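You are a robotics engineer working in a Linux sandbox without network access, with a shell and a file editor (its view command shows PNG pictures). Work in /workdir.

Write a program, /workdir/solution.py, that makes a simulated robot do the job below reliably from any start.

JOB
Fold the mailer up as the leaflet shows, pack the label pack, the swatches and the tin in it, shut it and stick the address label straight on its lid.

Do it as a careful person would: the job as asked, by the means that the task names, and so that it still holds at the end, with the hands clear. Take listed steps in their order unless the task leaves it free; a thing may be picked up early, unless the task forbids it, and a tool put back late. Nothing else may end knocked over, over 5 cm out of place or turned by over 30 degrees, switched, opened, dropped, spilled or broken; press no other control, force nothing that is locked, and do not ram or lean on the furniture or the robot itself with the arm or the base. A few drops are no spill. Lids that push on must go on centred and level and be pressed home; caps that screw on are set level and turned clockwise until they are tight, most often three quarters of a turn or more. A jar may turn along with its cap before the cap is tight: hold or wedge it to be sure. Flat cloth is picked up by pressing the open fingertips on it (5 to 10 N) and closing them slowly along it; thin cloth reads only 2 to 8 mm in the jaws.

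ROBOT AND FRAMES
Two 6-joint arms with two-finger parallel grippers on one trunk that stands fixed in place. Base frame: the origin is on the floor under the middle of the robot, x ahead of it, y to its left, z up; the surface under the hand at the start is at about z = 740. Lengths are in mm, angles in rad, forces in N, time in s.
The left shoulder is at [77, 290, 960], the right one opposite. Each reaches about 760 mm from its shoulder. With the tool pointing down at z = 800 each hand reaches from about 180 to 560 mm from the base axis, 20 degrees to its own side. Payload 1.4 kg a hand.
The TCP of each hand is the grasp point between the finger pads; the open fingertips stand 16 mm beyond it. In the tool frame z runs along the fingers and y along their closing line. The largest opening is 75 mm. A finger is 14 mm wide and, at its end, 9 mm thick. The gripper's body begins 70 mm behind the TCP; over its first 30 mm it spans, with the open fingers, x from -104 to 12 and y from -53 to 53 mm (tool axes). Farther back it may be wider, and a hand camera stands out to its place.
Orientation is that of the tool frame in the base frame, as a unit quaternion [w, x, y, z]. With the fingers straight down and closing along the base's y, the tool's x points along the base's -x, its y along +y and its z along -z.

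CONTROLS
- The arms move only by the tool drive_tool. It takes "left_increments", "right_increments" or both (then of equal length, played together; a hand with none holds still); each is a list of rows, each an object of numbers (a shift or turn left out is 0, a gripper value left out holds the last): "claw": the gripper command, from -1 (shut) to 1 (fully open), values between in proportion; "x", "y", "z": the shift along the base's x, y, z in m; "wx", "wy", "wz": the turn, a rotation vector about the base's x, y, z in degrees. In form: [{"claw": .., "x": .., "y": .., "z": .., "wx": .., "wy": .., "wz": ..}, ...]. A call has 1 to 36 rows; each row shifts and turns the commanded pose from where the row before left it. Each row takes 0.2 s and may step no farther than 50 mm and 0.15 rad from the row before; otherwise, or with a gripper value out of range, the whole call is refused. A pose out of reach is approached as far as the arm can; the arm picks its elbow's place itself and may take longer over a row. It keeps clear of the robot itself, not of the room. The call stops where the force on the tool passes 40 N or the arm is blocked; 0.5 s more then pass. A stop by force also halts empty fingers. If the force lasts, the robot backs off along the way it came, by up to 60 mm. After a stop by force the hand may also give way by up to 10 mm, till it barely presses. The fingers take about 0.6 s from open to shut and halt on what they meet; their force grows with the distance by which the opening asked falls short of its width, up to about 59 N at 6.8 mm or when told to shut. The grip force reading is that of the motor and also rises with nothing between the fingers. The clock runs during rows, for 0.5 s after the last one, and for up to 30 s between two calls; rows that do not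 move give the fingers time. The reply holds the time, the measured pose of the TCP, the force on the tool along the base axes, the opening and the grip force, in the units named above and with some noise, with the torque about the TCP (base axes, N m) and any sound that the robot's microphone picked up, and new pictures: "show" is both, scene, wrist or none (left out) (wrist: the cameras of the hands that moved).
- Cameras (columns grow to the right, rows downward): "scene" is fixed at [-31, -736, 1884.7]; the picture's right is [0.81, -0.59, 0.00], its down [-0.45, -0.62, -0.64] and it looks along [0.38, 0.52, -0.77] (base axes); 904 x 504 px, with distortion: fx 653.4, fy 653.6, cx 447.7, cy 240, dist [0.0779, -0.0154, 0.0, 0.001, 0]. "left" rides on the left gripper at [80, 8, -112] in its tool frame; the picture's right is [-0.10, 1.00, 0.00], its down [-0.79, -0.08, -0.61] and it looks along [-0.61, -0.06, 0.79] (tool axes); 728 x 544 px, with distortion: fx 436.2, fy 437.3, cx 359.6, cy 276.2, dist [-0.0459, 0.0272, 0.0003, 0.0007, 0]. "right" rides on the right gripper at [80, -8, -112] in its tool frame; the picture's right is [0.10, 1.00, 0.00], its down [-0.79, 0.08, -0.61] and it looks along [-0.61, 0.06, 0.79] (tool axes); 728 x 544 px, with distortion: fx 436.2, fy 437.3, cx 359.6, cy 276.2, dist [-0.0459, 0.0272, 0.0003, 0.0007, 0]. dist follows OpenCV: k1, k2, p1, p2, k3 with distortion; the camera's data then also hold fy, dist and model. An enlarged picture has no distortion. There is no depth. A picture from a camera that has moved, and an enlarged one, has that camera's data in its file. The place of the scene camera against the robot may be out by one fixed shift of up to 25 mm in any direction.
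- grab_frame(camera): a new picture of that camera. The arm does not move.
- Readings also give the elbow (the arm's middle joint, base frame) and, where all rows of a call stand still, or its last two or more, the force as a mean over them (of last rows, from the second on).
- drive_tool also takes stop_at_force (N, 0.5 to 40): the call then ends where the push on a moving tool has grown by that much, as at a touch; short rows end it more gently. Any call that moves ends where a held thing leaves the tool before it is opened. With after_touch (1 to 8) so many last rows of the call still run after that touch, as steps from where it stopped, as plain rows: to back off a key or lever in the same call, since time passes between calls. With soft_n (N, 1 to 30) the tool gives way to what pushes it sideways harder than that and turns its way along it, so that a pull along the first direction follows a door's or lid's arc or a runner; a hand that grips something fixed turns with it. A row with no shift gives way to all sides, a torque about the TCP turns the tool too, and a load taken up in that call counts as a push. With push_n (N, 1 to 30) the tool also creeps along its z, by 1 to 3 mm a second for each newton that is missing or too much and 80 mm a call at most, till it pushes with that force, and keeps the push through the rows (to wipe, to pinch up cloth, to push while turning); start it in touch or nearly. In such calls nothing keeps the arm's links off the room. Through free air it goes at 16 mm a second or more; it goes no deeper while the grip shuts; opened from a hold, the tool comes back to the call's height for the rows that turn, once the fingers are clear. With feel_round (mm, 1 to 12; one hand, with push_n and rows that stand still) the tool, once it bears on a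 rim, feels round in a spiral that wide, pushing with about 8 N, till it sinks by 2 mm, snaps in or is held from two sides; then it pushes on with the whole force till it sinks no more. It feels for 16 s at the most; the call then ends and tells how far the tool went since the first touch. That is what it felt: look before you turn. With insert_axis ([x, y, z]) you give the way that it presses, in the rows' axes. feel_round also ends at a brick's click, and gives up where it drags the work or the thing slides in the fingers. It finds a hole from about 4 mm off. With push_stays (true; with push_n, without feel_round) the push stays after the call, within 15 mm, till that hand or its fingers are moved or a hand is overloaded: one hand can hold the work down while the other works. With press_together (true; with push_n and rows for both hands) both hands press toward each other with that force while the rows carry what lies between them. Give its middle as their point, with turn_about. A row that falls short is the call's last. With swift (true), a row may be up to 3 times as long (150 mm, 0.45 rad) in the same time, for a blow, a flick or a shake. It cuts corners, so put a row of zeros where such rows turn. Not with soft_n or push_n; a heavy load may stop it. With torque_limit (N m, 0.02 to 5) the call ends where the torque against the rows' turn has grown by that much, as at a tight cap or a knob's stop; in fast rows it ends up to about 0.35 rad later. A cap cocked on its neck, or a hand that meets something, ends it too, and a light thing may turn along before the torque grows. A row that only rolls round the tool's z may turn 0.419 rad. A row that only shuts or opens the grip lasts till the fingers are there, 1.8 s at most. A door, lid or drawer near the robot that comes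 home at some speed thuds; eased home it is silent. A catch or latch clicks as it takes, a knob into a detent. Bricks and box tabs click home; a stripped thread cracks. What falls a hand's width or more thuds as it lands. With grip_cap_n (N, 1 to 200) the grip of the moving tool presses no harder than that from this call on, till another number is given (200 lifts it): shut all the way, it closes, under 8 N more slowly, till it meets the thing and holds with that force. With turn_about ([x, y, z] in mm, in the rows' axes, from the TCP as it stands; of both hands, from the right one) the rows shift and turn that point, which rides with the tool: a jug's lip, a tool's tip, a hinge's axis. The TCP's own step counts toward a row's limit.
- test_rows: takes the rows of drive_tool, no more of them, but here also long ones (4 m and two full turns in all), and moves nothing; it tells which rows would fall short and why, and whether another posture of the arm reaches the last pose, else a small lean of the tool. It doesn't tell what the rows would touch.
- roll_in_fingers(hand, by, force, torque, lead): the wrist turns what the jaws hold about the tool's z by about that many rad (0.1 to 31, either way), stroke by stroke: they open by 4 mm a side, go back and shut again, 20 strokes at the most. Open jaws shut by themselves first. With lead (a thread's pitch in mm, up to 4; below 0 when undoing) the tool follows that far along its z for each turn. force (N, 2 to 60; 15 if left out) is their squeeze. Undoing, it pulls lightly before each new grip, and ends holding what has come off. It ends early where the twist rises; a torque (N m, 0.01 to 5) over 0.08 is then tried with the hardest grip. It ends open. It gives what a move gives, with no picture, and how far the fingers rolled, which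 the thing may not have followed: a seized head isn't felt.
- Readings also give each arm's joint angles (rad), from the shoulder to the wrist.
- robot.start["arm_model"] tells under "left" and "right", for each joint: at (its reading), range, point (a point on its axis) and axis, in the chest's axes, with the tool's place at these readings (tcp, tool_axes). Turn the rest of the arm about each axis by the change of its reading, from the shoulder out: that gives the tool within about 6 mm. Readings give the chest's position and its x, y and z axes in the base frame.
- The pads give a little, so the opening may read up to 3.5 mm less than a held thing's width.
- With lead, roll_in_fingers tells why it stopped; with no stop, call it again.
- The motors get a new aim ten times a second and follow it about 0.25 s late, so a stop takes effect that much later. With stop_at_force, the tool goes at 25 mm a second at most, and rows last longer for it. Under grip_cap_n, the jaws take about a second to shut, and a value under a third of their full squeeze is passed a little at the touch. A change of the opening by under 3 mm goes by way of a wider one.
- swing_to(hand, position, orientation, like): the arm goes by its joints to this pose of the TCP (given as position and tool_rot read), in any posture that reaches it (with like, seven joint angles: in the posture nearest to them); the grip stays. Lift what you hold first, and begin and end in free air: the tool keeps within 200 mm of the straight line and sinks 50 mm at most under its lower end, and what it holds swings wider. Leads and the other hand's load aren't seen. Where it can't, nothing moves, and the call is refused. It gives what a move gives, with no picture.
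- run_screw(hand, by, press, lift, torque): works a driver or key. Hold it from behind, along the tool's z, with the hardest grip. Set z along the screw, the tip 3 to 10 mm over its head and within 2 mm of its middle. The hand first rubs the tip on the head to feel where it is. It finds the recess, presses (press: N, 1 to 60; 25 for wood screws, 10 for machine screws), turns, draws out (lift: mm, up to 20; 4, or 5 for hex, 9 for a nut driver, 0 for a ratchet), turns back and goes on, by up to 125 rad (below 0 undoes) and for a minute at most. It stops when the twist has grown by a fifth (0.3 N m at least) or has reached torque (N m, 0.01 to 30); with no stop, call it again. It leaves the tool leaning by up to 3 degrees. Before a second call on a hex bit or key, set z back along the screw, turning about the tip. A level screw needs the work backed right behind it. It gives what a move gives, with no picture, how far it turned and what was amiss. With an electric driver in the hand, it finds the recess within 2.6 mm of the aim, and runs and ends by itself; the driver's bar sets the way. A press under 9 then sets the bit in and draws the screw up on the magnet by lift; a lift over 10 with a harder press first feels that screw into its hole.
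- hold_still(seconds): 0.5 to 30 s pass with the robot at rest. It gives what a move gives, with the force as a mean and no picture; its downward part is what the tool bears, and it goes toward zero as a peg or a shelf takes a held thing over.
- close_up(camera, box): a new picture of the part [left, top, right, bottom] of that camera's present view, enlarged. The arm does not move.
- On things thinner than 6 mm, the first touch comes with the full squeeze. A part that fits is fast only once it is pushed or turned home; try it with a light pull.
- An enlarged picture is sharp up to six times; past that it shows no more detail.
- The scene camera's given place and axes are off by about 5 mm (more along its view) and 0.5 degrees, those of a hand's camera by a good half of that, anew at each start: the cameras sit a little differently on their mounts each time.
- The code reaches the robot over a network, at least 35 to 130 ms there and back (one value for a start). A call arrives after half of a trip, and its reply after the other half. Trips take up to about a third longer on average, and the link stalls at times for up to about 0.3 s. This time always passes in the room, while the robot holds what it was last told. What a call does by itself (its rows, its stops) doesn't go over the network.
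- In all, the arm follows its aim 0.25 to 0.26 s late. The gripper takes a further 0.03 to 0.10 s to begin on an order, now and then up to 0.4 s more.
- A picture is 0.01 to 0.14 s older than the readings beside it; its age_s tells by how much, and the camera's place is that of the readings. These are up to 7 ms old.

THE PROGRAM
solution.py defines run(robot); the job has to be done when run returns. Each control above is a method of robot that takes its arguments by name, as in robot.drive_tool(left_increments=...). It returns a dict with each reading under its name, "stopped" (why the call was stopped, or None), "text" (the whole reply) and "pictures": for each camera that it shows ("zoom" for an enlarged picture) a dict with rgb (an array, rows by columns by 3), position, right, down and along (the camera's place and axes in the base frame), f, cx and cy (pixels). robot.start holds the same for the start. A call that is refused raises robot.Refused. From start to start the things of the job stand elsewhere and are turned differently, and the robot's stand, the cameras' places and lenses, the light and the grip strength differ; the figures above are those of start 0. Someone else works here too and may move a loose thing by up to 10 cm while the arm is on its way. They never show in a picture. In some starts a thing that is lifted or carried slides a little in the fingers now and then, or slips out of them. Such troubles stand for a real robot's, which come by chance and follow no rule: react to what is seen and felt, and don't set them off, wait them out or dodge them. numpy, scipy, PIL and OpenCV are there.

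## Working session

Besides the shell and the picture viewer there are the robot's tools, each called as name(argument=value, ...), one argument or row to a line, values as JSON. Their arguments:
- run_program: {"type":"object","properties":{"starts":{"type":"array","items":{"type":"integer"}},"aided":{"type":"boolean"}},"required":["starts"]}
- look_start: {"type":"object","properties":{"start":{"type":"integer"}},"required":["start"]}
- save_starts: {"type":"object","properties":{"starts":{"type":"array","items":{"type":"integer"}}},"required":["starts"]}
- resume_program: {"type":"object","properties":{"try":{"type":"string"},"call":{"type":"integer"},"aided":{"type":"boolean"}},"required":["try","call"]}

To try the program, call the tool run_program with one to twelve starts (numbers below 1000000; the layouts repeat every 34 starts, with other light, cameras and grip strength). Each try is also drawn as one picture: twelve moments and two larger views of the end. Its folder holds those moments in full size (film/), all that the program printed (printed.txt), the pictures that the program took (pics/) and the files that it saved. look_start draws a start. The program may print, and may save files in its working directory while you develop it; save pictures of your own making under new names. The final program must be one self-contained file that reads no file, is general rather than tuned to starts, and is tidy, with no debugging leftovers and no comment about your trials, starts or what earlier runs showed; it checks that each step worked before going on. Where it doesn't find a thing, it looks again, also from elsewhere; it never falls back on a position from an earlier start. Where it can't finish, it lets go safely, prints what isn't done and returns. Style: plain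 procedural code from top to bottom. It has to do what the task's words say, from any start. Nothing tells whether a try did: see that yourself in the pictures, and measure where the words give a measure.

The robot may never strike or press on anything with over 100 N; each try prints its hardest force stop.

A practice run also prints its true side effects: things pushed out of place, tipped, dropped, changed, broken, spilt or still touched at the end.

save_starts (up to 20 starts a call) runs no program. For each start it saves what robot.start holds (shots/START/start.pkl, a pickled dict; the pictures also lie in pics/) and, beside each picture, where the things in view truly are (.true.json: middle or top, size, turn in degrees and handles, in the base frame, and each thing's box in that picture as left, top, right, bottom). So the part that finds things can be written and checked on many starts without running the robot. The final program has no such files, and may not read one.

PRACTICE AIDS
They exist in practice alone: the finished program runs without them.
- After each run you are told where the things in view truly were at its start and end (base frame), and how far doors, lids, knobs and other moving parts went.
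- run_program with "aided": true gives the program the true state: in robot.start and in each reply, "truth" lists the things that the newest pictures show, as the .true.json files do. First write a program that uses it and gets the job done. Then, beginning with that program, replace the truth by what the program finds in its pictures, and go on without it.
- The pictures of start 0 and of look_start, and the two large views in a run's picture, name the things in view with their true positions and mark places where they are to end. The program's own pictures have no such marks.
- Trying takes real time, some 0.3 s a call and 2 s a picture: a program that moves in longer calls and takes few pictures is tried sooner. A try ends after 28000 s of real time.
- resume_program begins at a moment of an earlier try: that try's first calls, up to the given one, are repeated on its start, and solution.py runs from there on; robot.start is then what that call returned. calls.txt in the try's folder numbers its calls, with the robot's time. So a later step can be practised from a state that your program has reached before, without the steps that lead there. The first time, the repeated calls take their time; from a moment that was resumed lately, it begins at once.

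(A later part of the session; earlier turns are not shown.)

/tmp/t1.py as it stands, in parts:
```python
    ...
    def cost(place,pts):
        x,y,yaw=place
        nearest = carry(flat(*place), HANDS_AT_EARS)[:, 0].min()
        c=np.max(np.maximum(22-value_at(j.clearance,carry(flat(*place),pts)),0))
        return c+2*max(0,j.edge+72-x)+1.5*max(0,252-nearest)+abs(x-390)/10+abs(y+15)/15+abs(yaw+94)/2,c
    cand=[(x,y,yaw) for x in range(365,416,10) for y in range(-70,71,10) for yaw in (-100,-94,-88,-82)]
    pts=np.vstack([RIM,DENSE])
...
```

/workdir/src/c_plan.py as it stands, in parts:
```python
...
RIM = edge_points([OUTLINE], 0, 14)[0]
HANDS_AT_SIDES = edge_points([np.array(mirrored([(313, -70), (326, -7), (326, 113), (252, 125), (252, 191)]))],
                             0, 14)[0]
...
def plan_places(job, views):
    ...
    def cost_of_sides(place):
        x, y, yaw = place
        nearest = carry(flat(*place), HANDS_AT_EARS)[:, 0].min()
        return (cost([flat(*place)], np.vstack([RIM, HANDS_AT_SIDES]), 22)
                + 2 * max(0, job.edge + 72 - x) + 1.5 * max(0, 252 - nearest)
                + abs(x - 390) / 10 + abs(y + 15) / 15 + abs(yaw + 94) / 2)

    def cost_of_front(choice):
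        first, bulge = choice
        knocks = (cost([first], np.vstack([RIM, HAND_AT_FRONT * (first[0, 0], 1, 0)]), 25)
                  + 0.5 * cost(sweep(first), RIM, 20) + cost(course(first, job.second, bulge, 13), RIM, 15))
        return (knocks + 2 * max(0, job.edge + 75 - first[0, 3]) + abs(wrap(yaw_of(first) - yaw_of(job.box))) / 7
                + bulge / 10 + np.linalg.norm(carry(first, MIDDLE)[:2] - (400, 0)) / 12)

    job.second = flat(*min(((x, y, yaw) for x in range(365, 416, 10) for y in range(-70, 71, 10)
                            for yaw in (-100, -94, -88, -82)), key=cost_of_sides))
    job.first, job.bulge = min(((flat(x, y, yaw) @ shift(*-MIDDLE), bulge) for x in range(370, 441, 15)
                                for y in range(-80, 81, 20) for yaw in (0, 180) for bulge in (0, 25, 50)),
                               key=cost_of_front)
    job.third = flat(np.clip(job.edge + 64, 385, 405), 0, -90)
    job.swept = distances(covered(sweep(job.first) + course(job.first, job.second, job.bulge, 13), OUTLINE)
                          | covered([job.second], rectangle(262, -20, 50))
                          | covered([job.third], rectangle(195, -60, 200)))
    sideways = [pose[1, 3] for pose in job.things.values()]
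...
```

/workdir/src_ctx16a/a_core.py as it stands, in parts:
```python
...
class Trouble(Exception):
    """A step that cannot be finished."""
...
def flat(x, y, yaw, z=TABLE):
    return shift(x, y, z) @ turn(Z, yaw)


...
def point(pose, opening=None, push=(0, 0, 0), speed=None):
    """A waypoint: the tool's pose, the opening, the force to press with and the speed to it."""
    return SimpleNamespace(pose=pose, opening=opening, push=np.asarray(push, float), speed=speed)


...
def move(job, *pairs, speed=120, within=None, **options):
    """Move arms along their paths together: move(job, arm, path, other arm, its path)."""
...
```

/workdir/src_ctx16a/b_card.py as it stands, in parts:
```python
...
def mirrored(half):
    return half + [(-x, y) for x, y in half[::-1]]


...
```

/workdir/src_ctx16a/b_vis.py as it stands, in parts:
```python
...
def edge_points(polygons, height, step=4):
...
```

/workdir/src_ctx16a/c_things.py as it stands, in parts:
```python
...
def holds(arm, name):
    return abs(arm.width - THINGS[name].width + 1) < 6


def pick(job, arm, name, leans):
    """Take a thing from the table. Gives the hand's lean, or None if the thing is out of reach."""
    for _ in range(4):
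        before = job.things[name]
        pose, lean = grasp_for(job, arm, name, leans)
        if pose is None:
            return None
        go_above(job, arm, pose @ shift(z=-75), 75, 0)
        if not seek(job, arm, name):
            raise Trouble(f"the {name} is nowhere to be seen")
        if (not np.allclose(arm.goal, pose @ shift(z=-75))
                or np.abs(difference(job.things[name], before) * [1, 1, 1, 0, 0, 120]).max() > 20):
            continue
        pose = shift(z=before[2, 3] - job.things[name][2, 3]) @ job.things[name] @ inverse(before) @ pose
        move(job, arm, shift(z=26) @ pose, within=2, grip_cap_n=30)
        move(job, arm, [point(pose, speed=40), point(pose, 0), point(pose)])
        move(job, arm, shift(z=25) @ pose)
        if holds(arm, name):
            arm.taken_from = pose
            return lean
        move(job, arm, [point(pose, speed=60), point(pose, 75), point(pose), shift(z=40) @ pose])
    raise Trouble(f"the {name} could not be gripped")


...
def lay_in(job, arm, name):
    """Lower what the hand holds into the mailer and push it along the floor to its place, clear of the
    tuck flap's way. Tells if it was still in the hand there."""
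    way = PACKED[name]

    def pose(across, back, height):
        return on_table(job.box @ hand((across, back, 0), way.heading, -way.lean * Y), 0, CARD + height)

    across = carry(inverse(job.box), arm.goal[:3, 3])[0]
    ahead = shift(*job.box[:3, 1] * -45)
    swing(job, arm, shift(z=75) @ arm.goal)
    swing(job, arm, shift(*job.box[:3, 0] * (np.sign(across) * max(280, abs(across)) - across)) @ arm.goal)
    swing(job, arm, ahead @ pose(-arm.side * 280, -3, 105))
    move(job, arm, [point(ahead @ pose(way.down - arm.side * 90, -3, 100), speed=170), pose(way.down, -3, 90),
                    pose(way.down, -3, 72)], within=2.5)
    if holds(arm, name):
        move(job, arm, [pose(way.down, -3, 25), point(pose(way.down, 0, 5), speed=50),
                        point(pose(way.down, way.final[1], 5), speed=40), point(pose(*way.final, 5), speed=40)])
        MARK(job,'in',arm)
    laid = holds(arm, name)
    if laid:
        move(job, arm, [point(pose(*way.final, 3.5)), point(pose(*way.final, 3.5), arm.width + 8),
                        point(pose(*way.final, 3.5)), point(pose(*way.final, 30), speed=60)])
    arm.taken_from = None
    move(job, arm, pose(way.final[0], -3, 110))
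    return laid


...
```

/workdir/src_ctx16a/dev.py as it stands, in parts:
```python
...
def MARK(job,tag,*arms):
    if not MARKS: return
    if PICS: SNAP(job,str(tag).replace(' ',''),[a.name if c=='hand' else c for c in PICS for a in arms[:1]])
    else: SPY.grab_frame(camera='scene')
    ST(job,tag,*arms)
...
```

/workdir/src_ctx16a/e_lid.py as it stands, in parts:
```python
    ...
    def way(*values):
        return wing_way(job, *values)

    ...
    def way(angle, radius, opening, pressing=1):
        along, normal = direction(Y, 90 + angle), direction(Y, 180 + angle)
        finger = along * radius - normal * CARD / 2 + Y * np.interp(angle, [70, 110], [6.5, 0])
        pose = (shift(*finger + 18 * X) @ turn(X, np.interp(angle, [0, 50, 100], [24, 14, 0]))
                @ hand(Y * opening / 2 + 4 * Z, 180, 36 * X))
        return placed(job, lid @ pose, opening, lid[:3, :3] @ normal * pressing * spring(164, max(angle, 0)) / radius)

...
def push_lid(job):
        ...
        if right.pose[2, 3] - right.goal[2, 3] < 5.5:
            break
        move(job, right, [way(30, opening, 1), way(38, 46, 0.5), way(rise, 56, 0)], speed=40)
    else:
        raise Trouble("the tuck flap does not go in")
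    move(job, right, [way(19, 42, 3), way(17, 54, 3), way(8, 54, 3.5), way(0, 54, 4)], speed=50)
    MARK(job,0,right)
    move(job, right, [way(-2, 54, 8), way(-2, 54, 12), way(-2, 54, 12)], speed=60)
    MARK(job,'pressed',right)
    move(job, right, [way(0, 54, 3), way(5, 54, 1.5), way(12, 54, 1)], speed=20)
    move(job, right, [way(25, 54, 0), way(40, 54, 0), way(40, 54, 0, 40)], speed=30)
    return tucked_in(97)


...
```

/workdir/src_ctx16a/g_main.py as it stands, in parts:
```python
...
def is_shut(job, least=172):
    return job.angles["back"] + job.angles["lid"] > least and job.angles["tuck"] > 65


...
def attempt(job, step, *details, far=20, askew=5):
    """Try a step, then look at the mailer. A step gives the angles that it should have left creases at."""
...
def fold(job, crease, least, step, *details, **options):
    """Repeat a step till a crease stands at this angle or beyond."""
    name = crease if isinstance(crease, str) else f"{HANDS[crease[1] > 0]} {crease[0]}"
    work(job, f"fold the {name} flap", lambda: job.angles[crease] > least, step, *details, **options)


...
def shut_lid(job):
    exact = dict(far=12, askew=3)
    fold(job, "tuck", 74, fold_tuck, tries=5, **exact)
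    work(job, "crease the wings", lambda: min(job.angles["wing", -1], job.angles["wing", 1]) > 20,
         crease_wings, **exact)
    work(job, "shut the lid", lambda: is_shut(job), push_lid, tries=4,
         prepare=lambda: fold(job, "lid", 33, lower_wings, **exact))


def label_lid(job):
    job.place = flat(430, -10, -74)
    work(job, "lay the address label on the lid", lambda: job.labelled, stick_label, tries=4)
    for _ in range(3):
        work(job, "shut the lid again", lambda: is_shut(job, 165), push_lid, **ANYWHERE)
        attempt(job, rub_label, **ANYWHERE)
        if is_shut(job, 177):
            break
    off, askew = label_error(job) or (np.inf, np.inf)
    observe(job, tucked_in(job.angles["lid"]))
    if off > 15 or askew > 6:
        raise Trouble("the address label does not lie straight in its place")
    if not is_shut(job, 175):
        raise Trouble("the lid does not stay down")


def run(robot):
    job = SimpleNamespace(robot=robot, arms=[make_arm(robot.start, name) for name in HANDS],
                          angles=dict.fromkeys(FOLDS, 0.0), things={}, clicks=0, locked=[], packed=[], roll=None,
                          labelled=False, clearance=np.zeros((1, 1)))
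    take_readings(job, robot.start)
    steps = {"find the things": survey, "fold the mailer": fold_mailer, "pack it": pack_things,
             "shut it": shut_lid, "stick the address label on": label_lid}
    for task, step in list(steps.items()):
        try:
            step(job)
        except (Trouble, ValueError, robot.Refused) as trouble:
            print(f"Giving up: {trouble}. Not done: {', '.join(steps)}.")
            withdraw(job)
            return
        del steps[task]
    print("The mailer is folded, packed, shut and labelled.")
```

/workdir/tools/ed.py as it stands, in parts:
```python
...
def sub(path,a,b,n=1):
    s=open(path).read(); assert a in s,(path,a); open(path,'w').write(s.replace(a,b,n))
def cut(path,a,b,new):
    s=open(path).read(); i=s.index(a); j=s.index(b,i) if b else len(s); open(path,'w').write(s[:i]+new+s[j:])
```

```bash
cd /workdir/src; python3 - <<'E'
exec(open('/workdir/tools/ed.py').read())
cut('c_plan.py','HANDS_AT_SIDES = ','HANDS_AT_EARS','''HANDS_AT_SIDES = edge_points([np.array(mirrored([(310, -100), (322, -10), (322, 111), (250, 118), (248, 194)]))],
                             0, 14)[0]
''')
sub('c_plan.py',"return (cost([flat(*place)], np.vstack([RIM, HANDS_AT_SIDES]), 22)\n","return (1.5 * cost([flat(*place)], np.vstack([RIM, HANDS_AT_SIDES]), 20)\n")
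E
cd ..; ./mk; sed -i 's/c=np.max(np.maximum(22-/c=np.max(np.maximum(20-/; s/return c+2\*/return 1.5*c+2*/' /tmp/t1.py; python3 -W ignore /tmp/t1.py | cut -c1-120 | head -40
```

```text
0 runs/095_start68/j edge 252 old (385, 0, -94) 0 44 new (385, -10, -94) 0 35
2 runs/092_start2/jo edge 192 old (365, 10, -94) 11 14 new (375, 20, -94) 12 16
2 v/job2.pkl edge 192 old (365, 10, -94) 11 14 new (375, 20, -94) 12 16
4 v/job4.pkl edge 248 old (365, 70, -100) 11 6 new (375, 70, -100) 16 -3
7 v/job7.pkl edge 196 old (365, -70, -88) 32 10 new (365, -70, -88) 32 10
7 v/job75.pkl edge 196 old (365, -70, -88) 32 10 new (365, -70, -88) 32 10
8 runs/098_start110/ edge 196 old (385, -70, -100) 16 26 new (375, -70, -100) 4 33
8 v/job8.pkl edge 196 old (365, -70, -100) 0 42 new (375, -70, -100) 4 33
10 runs/093_start44/j edge 196 old (365, -30, -94) 0 36 new (385, -20, -100) 0 46
10 v/job10.pkl edge 196 old (365, -30, -94) 0 36 new (385, -20, -100) 0 46
13 runs/095_start81/j edge 240 old (365, 50, -94) 0 29 new (375, 60, -94) 0 24
13 v/job13.pkl edge 240 old (365, 50, -94) 0 29 new (375, 60, -94) 0 24
18 runs/096_start52/j edge 240 old (395, 20, -94) 0 22 new (385, 20, -94) 0 21
20 runs/093_start20/j edge 300 old (395, 70, -100) 8 18 new (375, 70, -94) 9 7
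20 runs/097_start88/j edge 300 old (375, 70, -94) 11 7 new (375, 70, -94) 11 7
20 v/job20.pkl edge 300 old (395, 70, -100) 8 18 new (375, 70, -94) 9 7
24 runs/096_start58/j edge 248 old (375, -30, -94) 8 41 new (365, -20, -94) 0 52
26 runs/092_start26/j edge 200 old (365, 30, -94) 0 38 new (375, 30, -94) 0 30
26 v/job26.pkl edge 200 old (365, 30, -94) 0 38 new (375, 30, -94) 0 30
27 runs/096_start61/j edge 296 old (385, -10, -94) 0 28 new (385, -20, -94) 0 18
29 runs/096_start63/j edge 256 old (375, 40, -94) 4 -4 new (375, 70, -94) 0 16
29 v/job29.pkl edge 256 old (375, 40, -94) 4 -4 new (375, 70, -94) 0 16
30 runs/092_start30/j edge 192 old (375, 70, -100) 14 9 new (365, 70, -100) 3 19
30 runs/093_start30/j edge 192 old (375, 70, -100) 12 9 new (375, 70, -100) 12 9
30 runs/097_start98/j edge 196 old (405, -30, -94) 82 -58 new (385, 70, -100) 16 -1
30 runs/098_start98/j edge 196 old (405, -30, -94) 82 -58 new (385, 70, -100) 16 -1
30 v/job30.pkl edge 192 old (375, 70, -100) 14 9 new (365, 70, -100) 3 19
[0, 1, 2, 3, 4, 5, 6, 7, 8, 9, 10, 11, 12, 13, 14, 16, 17, 18, 19, 20, 21, 22, 23, 24, 25, 26, 27, 28, 29, 30, 31, 32, 3
```

```bash
cd /workdir; grep -n "label pack\|swatches\|tin\b\| in \|truly\|pressed\|inside" runs/098_start110/log.txt | cut -c1-200 | head -40; for s in 55 67 77 69; do echo == $s; grep "truly\|\] in \|pressed" runs/098_start$s/log.txt | cut -c1-170; done
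```

```text
42:[385 696s]    ~ stopped in row 5 (left hand): the held thing left the tool; the commanded pose is now the measured one
48:[438 763s] in  l:tip[-44.9   6.8  20.9] err[-2.9 -7.2  9.7] F[ 1.3 -2.1  8.6] w44 F=89 B=84 lfe~90 lbe=90 lO=90 lP=82 lI=97 lW=-1 rfe~90 rbe~90 rO~90 rP=83 rI=96 rW~-1 box=[405, 2, 741],-91,t0
49:[441 766s]    truly True [-48.8  -9.9  11. ]
52:[475 812s] in  l:tip[ 1.5 11.8  7.9] err[ 0.5 -2.2 -3.3] F[ 2.6  2.  -0.8] w41 F=89 B=84 lfe~90 lbe=90 lO=90 lP=82 lI=97 lW~-1 rfe~90 rbe=90 rO=90 rP=83 rI=96 rW~-1 box=[389, 3, 741],-90,t0
53:[478 816s]    truly True [ 1.  9. 11.]
55:[500 850s] in  r:tip[50.7  2.9 11.2] err[-2.3 -2.1  3.2] F[ 1.  -2.7  0.3] w47 F=89 B=84 L=-3 lfe=90 lbe~90 lO~90 lP~82 lI=97 lW~-1 rfe~90 rbe=90 rO=90 rP=83 rI=96 rW=-1 box=[392, 3, 742],-90,t0
56:[503 854s]    truly True [54. -1. 11.]
63:[523 875s]    ~ stopped in row 4 (right hand): the held thing left the tool; the commanded pose is now the measured one
70:[557 927s] in  l:tip[-94.8  50.3 141.5] err[-2.5 -1.  -1.7] F[-2.5 -4.2 -0.5] w27 r:tip[ 94.7  49.5 140.9] err[ 2.5 -1.9 -2.3] F[ 2.9 -2.9 -0.1] w27 F~89 B~84 L=-3 T=92 lfe~90 lbe=90 lO=90 lP=82 lI
80:[588 966s] pressed  r:tip[  9.6 -34.3  70.8] err[ 3.1 11.7  5.4] F[ 1.7 -4.7 17. ] w53 F=89 B=84 L=91 T=90 lfe~90 lbe~90 lO~90 lP=82 lI~97 lW~89 rfe~90 rbe=90 rO=90 rP=82 rI=97 rW=89 box=[380, 1, 7
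== 55
[426 772s] in  l:tip[-43.1   9.4  10.4] err[-1.1 -4.6 -0.8] F[1.6 1.1 0.4] w44 F=88 B=84 lfe~90 lbe=90 lO~90 lP=80 lI=100 lW=-1 rfe~90 rbe=90 rO=90 rP=82 rI~97 rW~-1 box=
[429 776s]    truly True [-39.3   4.   11. ]
[448 804s] in  l:tip[ 6.5 16.1 13.1] err[5.5 2.1 1.9] F[ 2.9  1.8 -0.5] w41 F=88 B=84 lfe~90 lbe=90 lO=90 lP=80 lI=100 lW~-1 rfe~90 rbe=90 rO=90 rP=82 rI=97 rW~-1 box=[39
[451 807s]    truly True [ 3.5 10.2 11. ]
[469 835s] in  r:tip[51.7 -1.4  8.8] err[-1.3 -6.4  0.8] F[ 1.3 -2.3  0. ] w47 F=88 B=84 L=-2 lfe~90 lbe~90 lO=90 lP~80 lI=100 lW~-1 rfe~90 rbe=90 rO=90 rP=82 rI=97 rW=-1
[472 839s]    truly True [54.3 -4.2 11. ]
[549 951s] in  l:tip[-96.4  48.7 139.7] err[-4.1  1.  -3. ] F[-4.3 -2.9 -1. ] w26 r:tip[ 95.7  47.6 138.9] err[ 3.4 -0.1 -3.8] F[ 5.1 -2.8 -0.8] w27 F~89 B~84 L=-4 T=94 l
[580 990s] pressed  r:tip[ 10.4 -38.5  60.7] err[ 3.9  7.8 -4.7] F[ 0.6 -4.1 13.1] w54 F=90 B=85 L=98 T=95 lfe~90 lbe~90 lO~90 lP=78 lI~100 lW~89 rfe~90 rbe=90 rO=90 rP=8
== 67
[477 845s] in  l:tip[-41.7  10.5  12.3] err[ 0.3 -3.5  1.1] F[ 0.4 -0.2  2.4] w44 F=90 B=84 lfe~90 lbe=90 lO=90 lP=81 lI=98 lW=-1 rfe~90 rbe~90 rO=90 rP=80 rI=99 rW~-1 bo
[480 848s]    truly True [-41.1   1.6  11. ]
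[501 878s] in  l:tip[ 4.1 12.5  8.7] err[ 3.1 -1.5 -2.5] F[ 3.4  0.9 -0.6] w41 F=90 B=84 lfe~90 lbe=90 lO=90 lP=81 lI=98 lW~-1 rfe~90 rbe=90 rO=90 rP=80 rI=99 rW~-1 box=[
[504 881s]    truly True [ 2.6 12.1 11. ]
[524 913s] in  r:tip[53.5  2.8  9.1] err[ 0.5 -2.2  1.1] F[ 1.3 -1.2  0.2] w47 F=90 B=84 L=-2 lfe~90 lbe=90 lO=90 lP=81 lI~98 lW~-1 rfe~90 rbe=90 rO=90 rP=80 rI=99 rW=-1 
[527 916s]    truly True [57.  1. 11.]
[591 1013s] in  l:tip[-95.9  47.7 140.7] err[-3.6 -1.  -2.2] F[-3.9 -3.9 -1.2] w27 r:tip[ 95.1  47.4 142.9] err[ 2.8 -1.3 -0.1] F[ 4.9 -3.6 -0.3] w27 F~90 B~84 L=-4 T=96 
[620 1053s] pressed  r:tip[  8.5 -36.6  62.1] err[ 2.   9.2 -3.3] F[ 1.  -3.6 14.5] w54 F=90 B=84 L=98 T=96 lfe~90 lbe~90 lO~90 lP=80 lI=99 lW=89 rfe~90 rbe=90 rO=90 rP=7
[731 1239s] pressed  r:tip[  8.8 -35.4  63.4] err[ 2.3  7.7 -1.6] F[ 0.8 -3.2 13.2] w53 F=83 B=83 L=99 T=94 lfe=90 lbe~90 lO~90 lP=78 lI=102 lW=89 rfe=90 rbe=90 rO=90 rP=
== 77
[463 836s] in  l:tip[-43.9  10.9  10.6] err[-1.9 -3.1 -0.6] F[0.9 0.3 0.4] w44 F=90 B=84 lfe~90 lbe=90 lO=90 lP=81 lI=98 lW=-1 rfe~90 rbe=90 rO=90 rP~83 rI=96 rW~-1 box=[
[466 839s]    truly True [-40.3   8.6  11. ]
[487 872s] in  l:tip[ 5.2 14.4 11.4] err[4.2 0.4 0.2] F[ 2.9  1.7 -0.5] w41 F=90 B=84 lfe~90 lbe=90 lO=90 lP=81 lI=98 lW~-1 rfe~90 rbe=90 rO=90 rP=83 rI=96 rW~-1 box=[388
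[490 876s]    truly True [ 2.5 14.1 11. ]
[511 905s] in  r:tip[53.9  1.7  8.7] err[ 0.9 -3.3  0.7] F[ 1.2 -2.2  0.3] w47 F=90 B=84 L=-4 lfe~90 lbe~90 lO=90 lP~81 lI=98 lW~-1 rfe~90 rbe=90 rO=90 rP=83 rI=96 rW=-1 
[514 909s]    truly True [55.   0.9 11. ]
[573 996s] in  l:tip[-95.1  49.6 141.2] err[-2.8 -0.4 -2. ] F[-2.5 -4.5 -1.1] w27 r:tip[ 93.9  47.7 139.8] err[ 1.6 -2.4 -3.4] F[ 2.7 -3.7 -0.8] w27 F~90 B~84 L=-3 T=89 l
[602 1035s] pressed  r:tip[  8.1 -38.   61.1] err[ 1.6 11.5 -4.6] F[ 0.3 -3.  14.5] w53 F=90 B=86 L=96 T=91 lfe~90 lbe~90 lO~90 lP=80 lI~99 lW=89 rfe~90 rbe~90 rO=90 rP=8
== 69
[506 889s] in  l:tip[-44.    9.3  10.8] err[-2.  -4.7 -0.4] F[1.1 0.4 1.3] w44 F=89 B=84 L=-1 lfe~90 lbe=90 lO=90 lP=83 lI=96 lW=-1 rfe~90 rbe~90 rO=90 rP~82 rI=97 rW~-1 
[509 893s]    truly True [-39.5   7.9  11. ]
[532 923s] in  l:tip[ 7.8 18.  15.9] err[6.8 4.  4.7] F[3.9 1.8 0.8] w41 F=89 B=84 L~-1 lfe~90 lbe=90 lO=90 lP=83 lI=96 lW~-1 rfe~90 rbe=90 rO=90 rP=82 rI=97 rW~-1 box=[3
[535 926s]    truly True [ 3.1 18.2 11. ]
[561 961s]    truly False [458.2  66.1   8. ]
[596 1004s] in  r:tip[53.6 -0.7  8.1] err[ 0.6 -5.7  0.1] F[ 1.2 -2.  -0.2] w47 F=89 B=84 L=-2 lfe~90 lbe=90 lO=90 lP~83 lI=96 lW~-1 rfe~90 rbe=90 rO=90 rP=82 rI=97 rW=-1
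[599 1007s]    truly True [57.2 -1.  11. ]
[661 1091s] in  l:tip[-95.8  47.5 140.2] err[-3.5 -0.4 -2.8] F[-3.5 -2.8 -0.7] w27 r:tip[ 95.3  47.9 141.9] err[ 3.  -0.1 -1.1] F[ 3.4 -3.  -1. ] w27 F~89 B~84 L=-3 T=82 
[690 1128s] pressed  r:tip[ 10.5 -37.5  60.8] err[ 4.  10.3 -4.7] F[-1.  -3.  11.5] w54 F=89 B=84 L=98 T=82 lfe~90 lbe~90 lO~90 lP=82 lI~96 lW~89 rfe=90 rbe~90 rO=90 rP=8
```

```bash
cd /workdir; grep -h "\] pressed" runs/09[2-8]*/log.txt | sed -E 's/.*err\[ *\S+ +\S+ +(\S+)\].*/\1/' | sort -n | tr '\n' ' '; echo; cat src/f_label.py | sed -n 95,176p
```

```text
-5.4 -5.2 -5.1 -5.1 -4.7 -4.7 -4.7 -4.7 -4.7 -4.6 -4.4 -4.4 -4.2 -4.2 -4.1 -3.8 -3.7 -3.7 -3.6 -3.6 -3.6 -3.4 -3.3 -3.2 -2.8 -1.6 -0.2 [583 1050s] pressed  r:tip[ 15.  -39.8  62.2] err[ 8.5  5.1 -3. ] F[ 1.4 -4.5 15. ] w54 F=84 B=84 L=98 T=88 lfe~90 lbe~90 lO~90 lP=77 lI=102 lW=89 rfe=90 rbe=90 rO=90 rP=83 rI=97 rW=89 box=[368, -3, 741],-92,t0 [616 1021s] pressed  r:tip[ 12.7 -36.6  61.4] err[ 6.2  8.9 -4. ] F[ 0.5 -4.2 13.2] w54 F=89 B=84 L=98 T=82 lfe~90 lbe~90 lO~90 lP=81 lI~97 lW~89 rfe~90 rbe=90 rO=90 rP=85 rI=94 rW=89 box=[393, -5, 741],-92,t0 [673 1092s] pressed  r:tip[ 10.4 -35.2  61.4] err[ 3.9 10.9 -4. ] F[ 0.5 -3.1 14.3] w54 F=90 B=84 L=99 T=81 lfe~90 lbe~90 lO~90 lP=82 lI~96 lW~89 rfe~90 rbe=90 rO=90 rP=82 rI=98 rW=89 box=[384, -10, 741],-92,t0 [703 1295s] pressed  r:tip[ 10.3 -35.9  64.4] err[ 3.8 10.  -1. ] F[ 0.1 -1.3 13.6] w54 F=89 B=85 L=95 T=93 lfe~90 lbe~90 lO~90 lP=83 lI~96 lW=88 rfe~90 rbe~90 rO=90 rP=83 rI=96 rW=89 box=[386, 3, 741],-92,t0 0.4 0.4 2.9 4.9 5.4 6.9 
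    right.opening = 0
    swing(job, right, holding(spot, roll, 39, 45))
    move(job, right, holding(spot, roll, 39, 14), within=1.5)
    views = look_at_spot(job)
    tip = frame(spot[:3, :3], carry(right.pose, TIP * Z))
    pose, share = fit_label(views, tip @ shift(0, 74, -59) @ turn(X, -43) @ shift(y=-52.5), hanging=True)
    hangs = flat(*carry(pose, 52.5 * Y)[:2], yaw_of(pose), spot[2, 3]) @ shift(y=-52.5)
    LOG('hangs',round(share,2),carry(inverse(spot)@pose,52.5*Y),round(yaw_of(inverse(spot)@pose),1)); LAB(job)
    return spot @ shift(-4, 4.5) @ inverse(hangs) @ spot if share > 0.4 else None


def smooth_label(job, along):
    """Rub a half of the label on: the fingertips press on it and spread, which doesn't drag the mailer."""
    left, spot = job.arms[0], label_spot(job)

    def way(across, height, opening=None, force=0.0):
        pose = hand((across, along, 3 + along * 0.05 + height), 0, (-30, -3, 0))
        return point(spot @ pose, opening, -force * Z)

    go_above(job, left, way(0, 10).pose, 0, 25)
    for across in (0, 21, -21):
        with suppress(Stopped):
            move(job, left, [way(across, 10, 0), point(way(across, 1).pose, speed=25), way(across, 0, 0, 4)]
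                 + [way(across, 0, opening, 7) for opening in (0, 13, 26, 40, 40)] + [way(across, 0, 40, 2)])
        move(job, left, way(across, 10))
    move(job, left, way(-21, 60))


def free_finger(job, aim, roll):
    """The finger under the label's stiff end sticks to it. Pitch it upright while pressing on the lid,
    then part the jaws, so that the other finger holds the label down."""
    right = job.arms[1]

    def way(pitch, opening, height, back=0.0, force=0.0):
        under = np.array([0, -42 - back, height])
        pose = hand(under + direction(Y, 90 - pitch) * opening / 2, 90 + roll * 90, (pitch - 90) * Y)
        return point(aim @ pose, opening, -force * Z)

    move(job, right, [way(28, 0, 11), way(28, 18, 11), way(28, 18, 11)])
    for force in (5, 8, 11):
        with suppress(Stopped):
            for stretch in ([(32, 18, 7, 0, force / 2), (40, 18, 5, 1, force)], [(60, 18, 4, 3, force)],
                            [(80, 18, 2, 5, force), (97, 18, 0, 6, force)]):
                move(job, right, [way(*stage) for stage in stretch], speed=80)
            move(job, right, [way(97, 12 + back, 0.1 * back, back, force + 1) for back in (6, 12, 18, 24)], speed=20)
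            SIDE(job,'peeled')
            if (right.pose[:3, 3] - way(97, 36, 0, 24).pose[:3, 3])[2] < 9:
                break
    move(job, right, [way(97, 36, 3, 24, 2), way(97, 36, 27, 24), way(97, 36, 70, 24)], speed=50)
    SIDE(job,'free'); LAB(job)


def label_error(job):
    """How far the label lies from its place and how askew, or None if it isn't seen on the lid."""
    pose, share = fit_label(look_at_spot(job), label_spot(job))
    off = inverse(label_spot(job)) @ pose
    LOG('final label',round(share,2),off[:3,3],round(yaw_of(off),1)); LAB(job)
    return (np.linalg.norm(off[:2, 3]), abs(yaw_of(off))) if share > 0.45 else None


def stick_label(job):
    """Lay the label on the lid from its far edge on. A label that has clung to the finger is still in the hand."""
    left, right = job.arms
    if job.roll is None:
        job.roll = peel_label(job, see_label(job))
    aim = aim_label(job, job.roll)
    if aim is None:
        job.roll = None
        raise Trouble("the address label is not in the hand")
    move(job, right, holding(aim, job.roll, 39, 9), within=1.5)
    move(job, right, [holding(aim, job.roll, slope) for slope in (39, 36, 28, 18, 10, 5)], speed=27)
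    MARK(job,'down',right); LAB(job)
    smooth_label(job, 25)
    swing(job, left, rest_pose(left))
    free_finger(job, aim, job.roll)
    observe(job, tucked_in(job.angles["lid"]))
    job.labelled = label_error(job) is not None


def rub_label(job):
    smooth_label(job, -25)
    return tucked_in(97)
```

```bash
cd /workdir/src; python3 - <<'E'
exec(open('/workdir/tools/ed.py').read())
sub('c_things.py','''    """Lower what the hand holds into the mailer and push it along the floor to its place, clear of the
    tuck flap's way. Tells if it was still in the hand there."""''','''    """Lower what the hand holds into the mailer, let it settle flat, grip it anew and move it to its
    place, clear of the tuck flap's way. Tells if it was still in the hand there."""''')
cut('c_things.py','''    if holds(arm, name):
        move(job, arm, [pose(way.down, -3, 25)''','''    arm.taken_from = None
    move(job, arm, pose(way.final[0]''','''    floor, final, loose = pose(way.down, -1, 3.5), pose(*way.final, 3.5), arm.width + 8
    if holds(arm, name):
        move(job, arm, [pose(way.down, -3, 25), point(floor, speed=50)])
        MARK(job,'floor',arm)
    if holds(arm, name):
        move(job, arm, [point(floor, loose), point(floor), point(floor)])
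        move(job, arm, [point(floor, 0), point(floor)])
        move(job, arm, [pose(way.down, 0, 7), pose(way.down, way.final[1], 7), pose(*way.final, 6.5)], speed=40)
        MARK(job,'in',arm)
    laid = holds(arm, name)
    if laid:
        move(job, arm, [final, point(final, loose), final, point(pose(*way.final, 30), speed=60)])
''')
sub('e_lid.py','''    MARK(job,'pressed',right)
''','''    MARK(job,'pressed',right)
    job.went_home = right.pose[2, 3] - right.goal[2, 3] < 2
''')
sub('g_main.py','''         prepare=lambda: fold(job, "lid", 33, lower_wings, **exact))
''','''         prepare=lambda: fold(job, "lid", 33, lower_wings, **exact))
    if not job.went_home:
        attempt(job, push_lid)
''')
sub('g_main.py','''    if not is_shut(job, 175):
        raise Trouble("the lid does not stay down")''','''    if not (job.went_home and is_shut(job, 175)):
        raise Trouble("the lid is not all the way down")''')
sub('g_main.py','labelled=False, clearance','went_home=False, labelled=False, clearance')
sub('c_plan.py','for y in range(-70, 71, 10)\n','for y in range(-70, 91, 10)\n')
E
cd ..; ./mk; sed -i 's/range(-70,71,10)/range(-70,91,10)/' /tmp/t1.py; python3 -W ignore /tmp/t1.py | cut -c1-120 | grep -E "^(4|20|29|30|13|5) "; grep -n "def lay_in" -A32 src/c_things.py
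```

```text
4 v/job4.pkl edge 248 old (365, 70, -100) 11 6 new (375, 90, -94) 16 8
13 runs/095_start81/j edge 240 old (365, 50, -94) 0 29 new (375, 60, -94) 0 24
13 v/job13.pkl edge 240 old (365, 50, -94) 0 29 new (375, 60, -94) 0 24
20 runs/093_start20/j edge 300 old (395, 70, -100) 8 18 new (385, 80, -100) 0 27
20 runs/097_start88/j edge 300 old (375, 70, -94) 11 7 new (395, 80, -100) 0 20
20 v/job20.pkl edge 300 old (395, 70, -100) 8 18 new (385, 80, -100) 0 27
29 runs/096_start63/j edge 256 old (375, 40, -94) 4 -4 new (375, 70, -94) 0 16
29 v/job29.pkl edge 256 old (375, 40, -94) 4 -4 new (375, 70, -94) 0 16
30 runs/092_start30/j edge 192 old (375, 70, -100) 14 9 new (385, 90, -100) 16 4
30 runs/093_start30/j edge 192 old (375, 70, -100) 12 9 new (375, 90, -100) 6 14
30 runs/097_start98/j edge 196 old (405, -30, -94) 82 -58 new (385, 90, -100) 12 4
30 runs/098_start98/j edge 196 old (405, -30, -94) 82 -58 new (385, 90, -100) 12 4
30 v/job30.pkl edge 192 old (375, 70, -100) 14 9 new (385, 90, -100) 16 4
111:def lay_in(job, arm, name):
112-    """Lower what the hand holds into the mailer, let it settle flat, grip it anew and move it to its
113-    place, clear of the tuck flap's way. Tells if it was still in the hand there."""
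114-    way = PACKED[name]
115-
116-    def pose(across, back, height):
117-        return on_table(job.box @ hand((across, back, 0), way.heading, -way.lean * Y), 0, CARD + height)
118-
119-    across = carry(inverse(job.box), arm.goal[:3, 3])[0]
120-    ahead = shift(*job.box[:3, 1] * -45)
121-    swing(job, arm, shift(z=75) @ arm.goal)
122-    swing(job, arm, shift(*job.box[:3, 0] * (np.sign(across) * max(280, abs(across)) - across)) @ arm.goal)
123-    swing(job, arm, ahead @ pose(-arm.side * 280, -3, 105))
124-    move(job, arm, [point(ahead @ pose(way.down - arm.side * 90, -3, 100), speed=170), pose(way.down, -3, 90),
125-                    pose(way.down, -3, 72)], within=2.5)
126-    floor, final, loose = pose(way.down, -1, 3.5), pose(*way.final, 3.5), arm.width + 8
127-    if holds(arm, name):
128-        move(job, arm, [pose(way.down, -3, 25), point(floor, speed=50)])
129-        MARK(job,'floor',arm)
130-    if holds(arm, name):
131-        move(job, arm, [point(floor, loose), point(floor), point(floor)])
132-        move(job, arm, [point(floor, 0), point(floor)])
133-        move(job, arm, [pose(way.down, 0, 7), pose(way.down, way.final[1], 7), pose(*way.final, 6.5)], speed=40)
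134-        MARK(job,'in',arm)
135-    laid = holds(arm, name)
136-    if laid:
137-        move(job, arm, [final, point(final, loose), final, point(pose(*way.final, 30), speed=60)])
138-    arm.taken_from = None
139-    move(job, arm, pose(way.final[0], -3, 110))
140-    return laid
141-
142-
143-def is_inside(job, arm, name):
```

```bash
cd /workdir; python3 -W ignore - <<'E'
exec(open('/workdir/tools/views.py').read())
j=pickle.load(open('runs/098_start98/job.pkl','rb')); j['second']=flat(385,90,-100); j['things']['address label']=flat(476,-290,-90,815); pickle.dump(j,open('v/job30.pkl','wb'))
j=pickle.load(open('v/job4.pkl','rb')); j['second']=flat(375,90,-94); j['things']['address label']=flat(476,-306,-66,815); pickle.dump(j,open('v/job4.pkl','wb'))
E
./dr 30 4
```

```text
# 30
[248 385s] !! _fm/fold_mailer/fold_side/roll_side/approach_edge hands 267  table 60 FEEDER right 11
[249 387s] !! _fm/fold_mailer/fold_side/roll_side/approach_edge hands 268  table 49 FEEDER right 2
[250 388s] !! _fm/fold_mailer/fold_side/roll_side hands 85  table 50 FEEDER right 2
# 4
[239 366s] !! _fm/fold_mailer/fold_side/roll_side/approach_edge hands 267  table 49 FEEDER right 9
```

```bash
cd /workdir/src; python3 - <<'E'
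exec(open('/workdir/tools/ed.py').read())
sub('c_plan.py','1.5 * max(0, 252 - nearest)','1.5 * max(0, 248 - nearest)')
E
cd ..; ./mk; sed -i 's/252-nearest/248-nearest/' /tmp/t1.py; python3 -W ignore /tmp/t1.py | cut -c1-120 | grep -v "v/job"
```

```text
0 runs/095_start68/j edge 252 old (385, 0, -94) 0 44 new (385, -10, -94) 0 35
2 runs/092_start2/jo edge 192 old (365, 10, -94) 11 14 new (375, 20, -94) 12 16
8 runs/098_start110/ edge 196 old (385, -70, -100) 16 26 new (375, -70, -100) 4 33
10 runs/093_start44/j edge 196 old (365, -30, -94) 0 36 new (385, -20, -100) 0 46
13 runs/095_start81/j edge 240 old (365, 50, -94) 0 29 new (375, 60, -94) 0 24
18 runs/096_start52/j edge 240 old (395, 20, -94) 0 22 new (385, 20, -94) 0 21
20 runs/093_start20/j edge 300 old (395, 70, -100) 8 18 new (385, 80, -100) 0 27
20 runs/097_start88/j edge 300 old (375, 70, -94) 11 7 new (395, 80, -100) 0 20
24 runs/096_start58/j edge 248 old (375, -30, -94) 8 41 new (365, -20, -94) 0 52
26 runs/092_start26/j edge 200 old (365, 30, -94) 0 38 new (375, 30, -94) 0 30
27 runs/096_start61/j edge 296 old (385, -10, -94) 0 28 new (385, -20, -94) 0 18
29 runs/096_start63/j edge 256 old (375, 40, -94) 4 -4 new (375, 70, -94) 0 16
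30 runs/092_start30/j edge 192 old (375, 70, -100) 14 9 new (375, 90, -100) 9 14
30 runs/093_start30/j edge 192 old (375, 70, -100) 12 9 new (375, 90, -100) 6 14
30 runs/097_start98/j edge 196 old (405, -30, -94) 82 -58 new (375, 90, -100) 6 14
30 runs/098_start98/j edge 196 old (405, -30, -94) 82 -58 new (375, 90, -100) 6 14
[0, 1, 2, 3, 4, 5, 6, 7, 8, 9, 10, 11, 12, 13, 14, 16, 17, 18, 19, 20, 21, 22, 23, 24, 25, 26, 27, 28, 29, 30, 31, 32, 3
```

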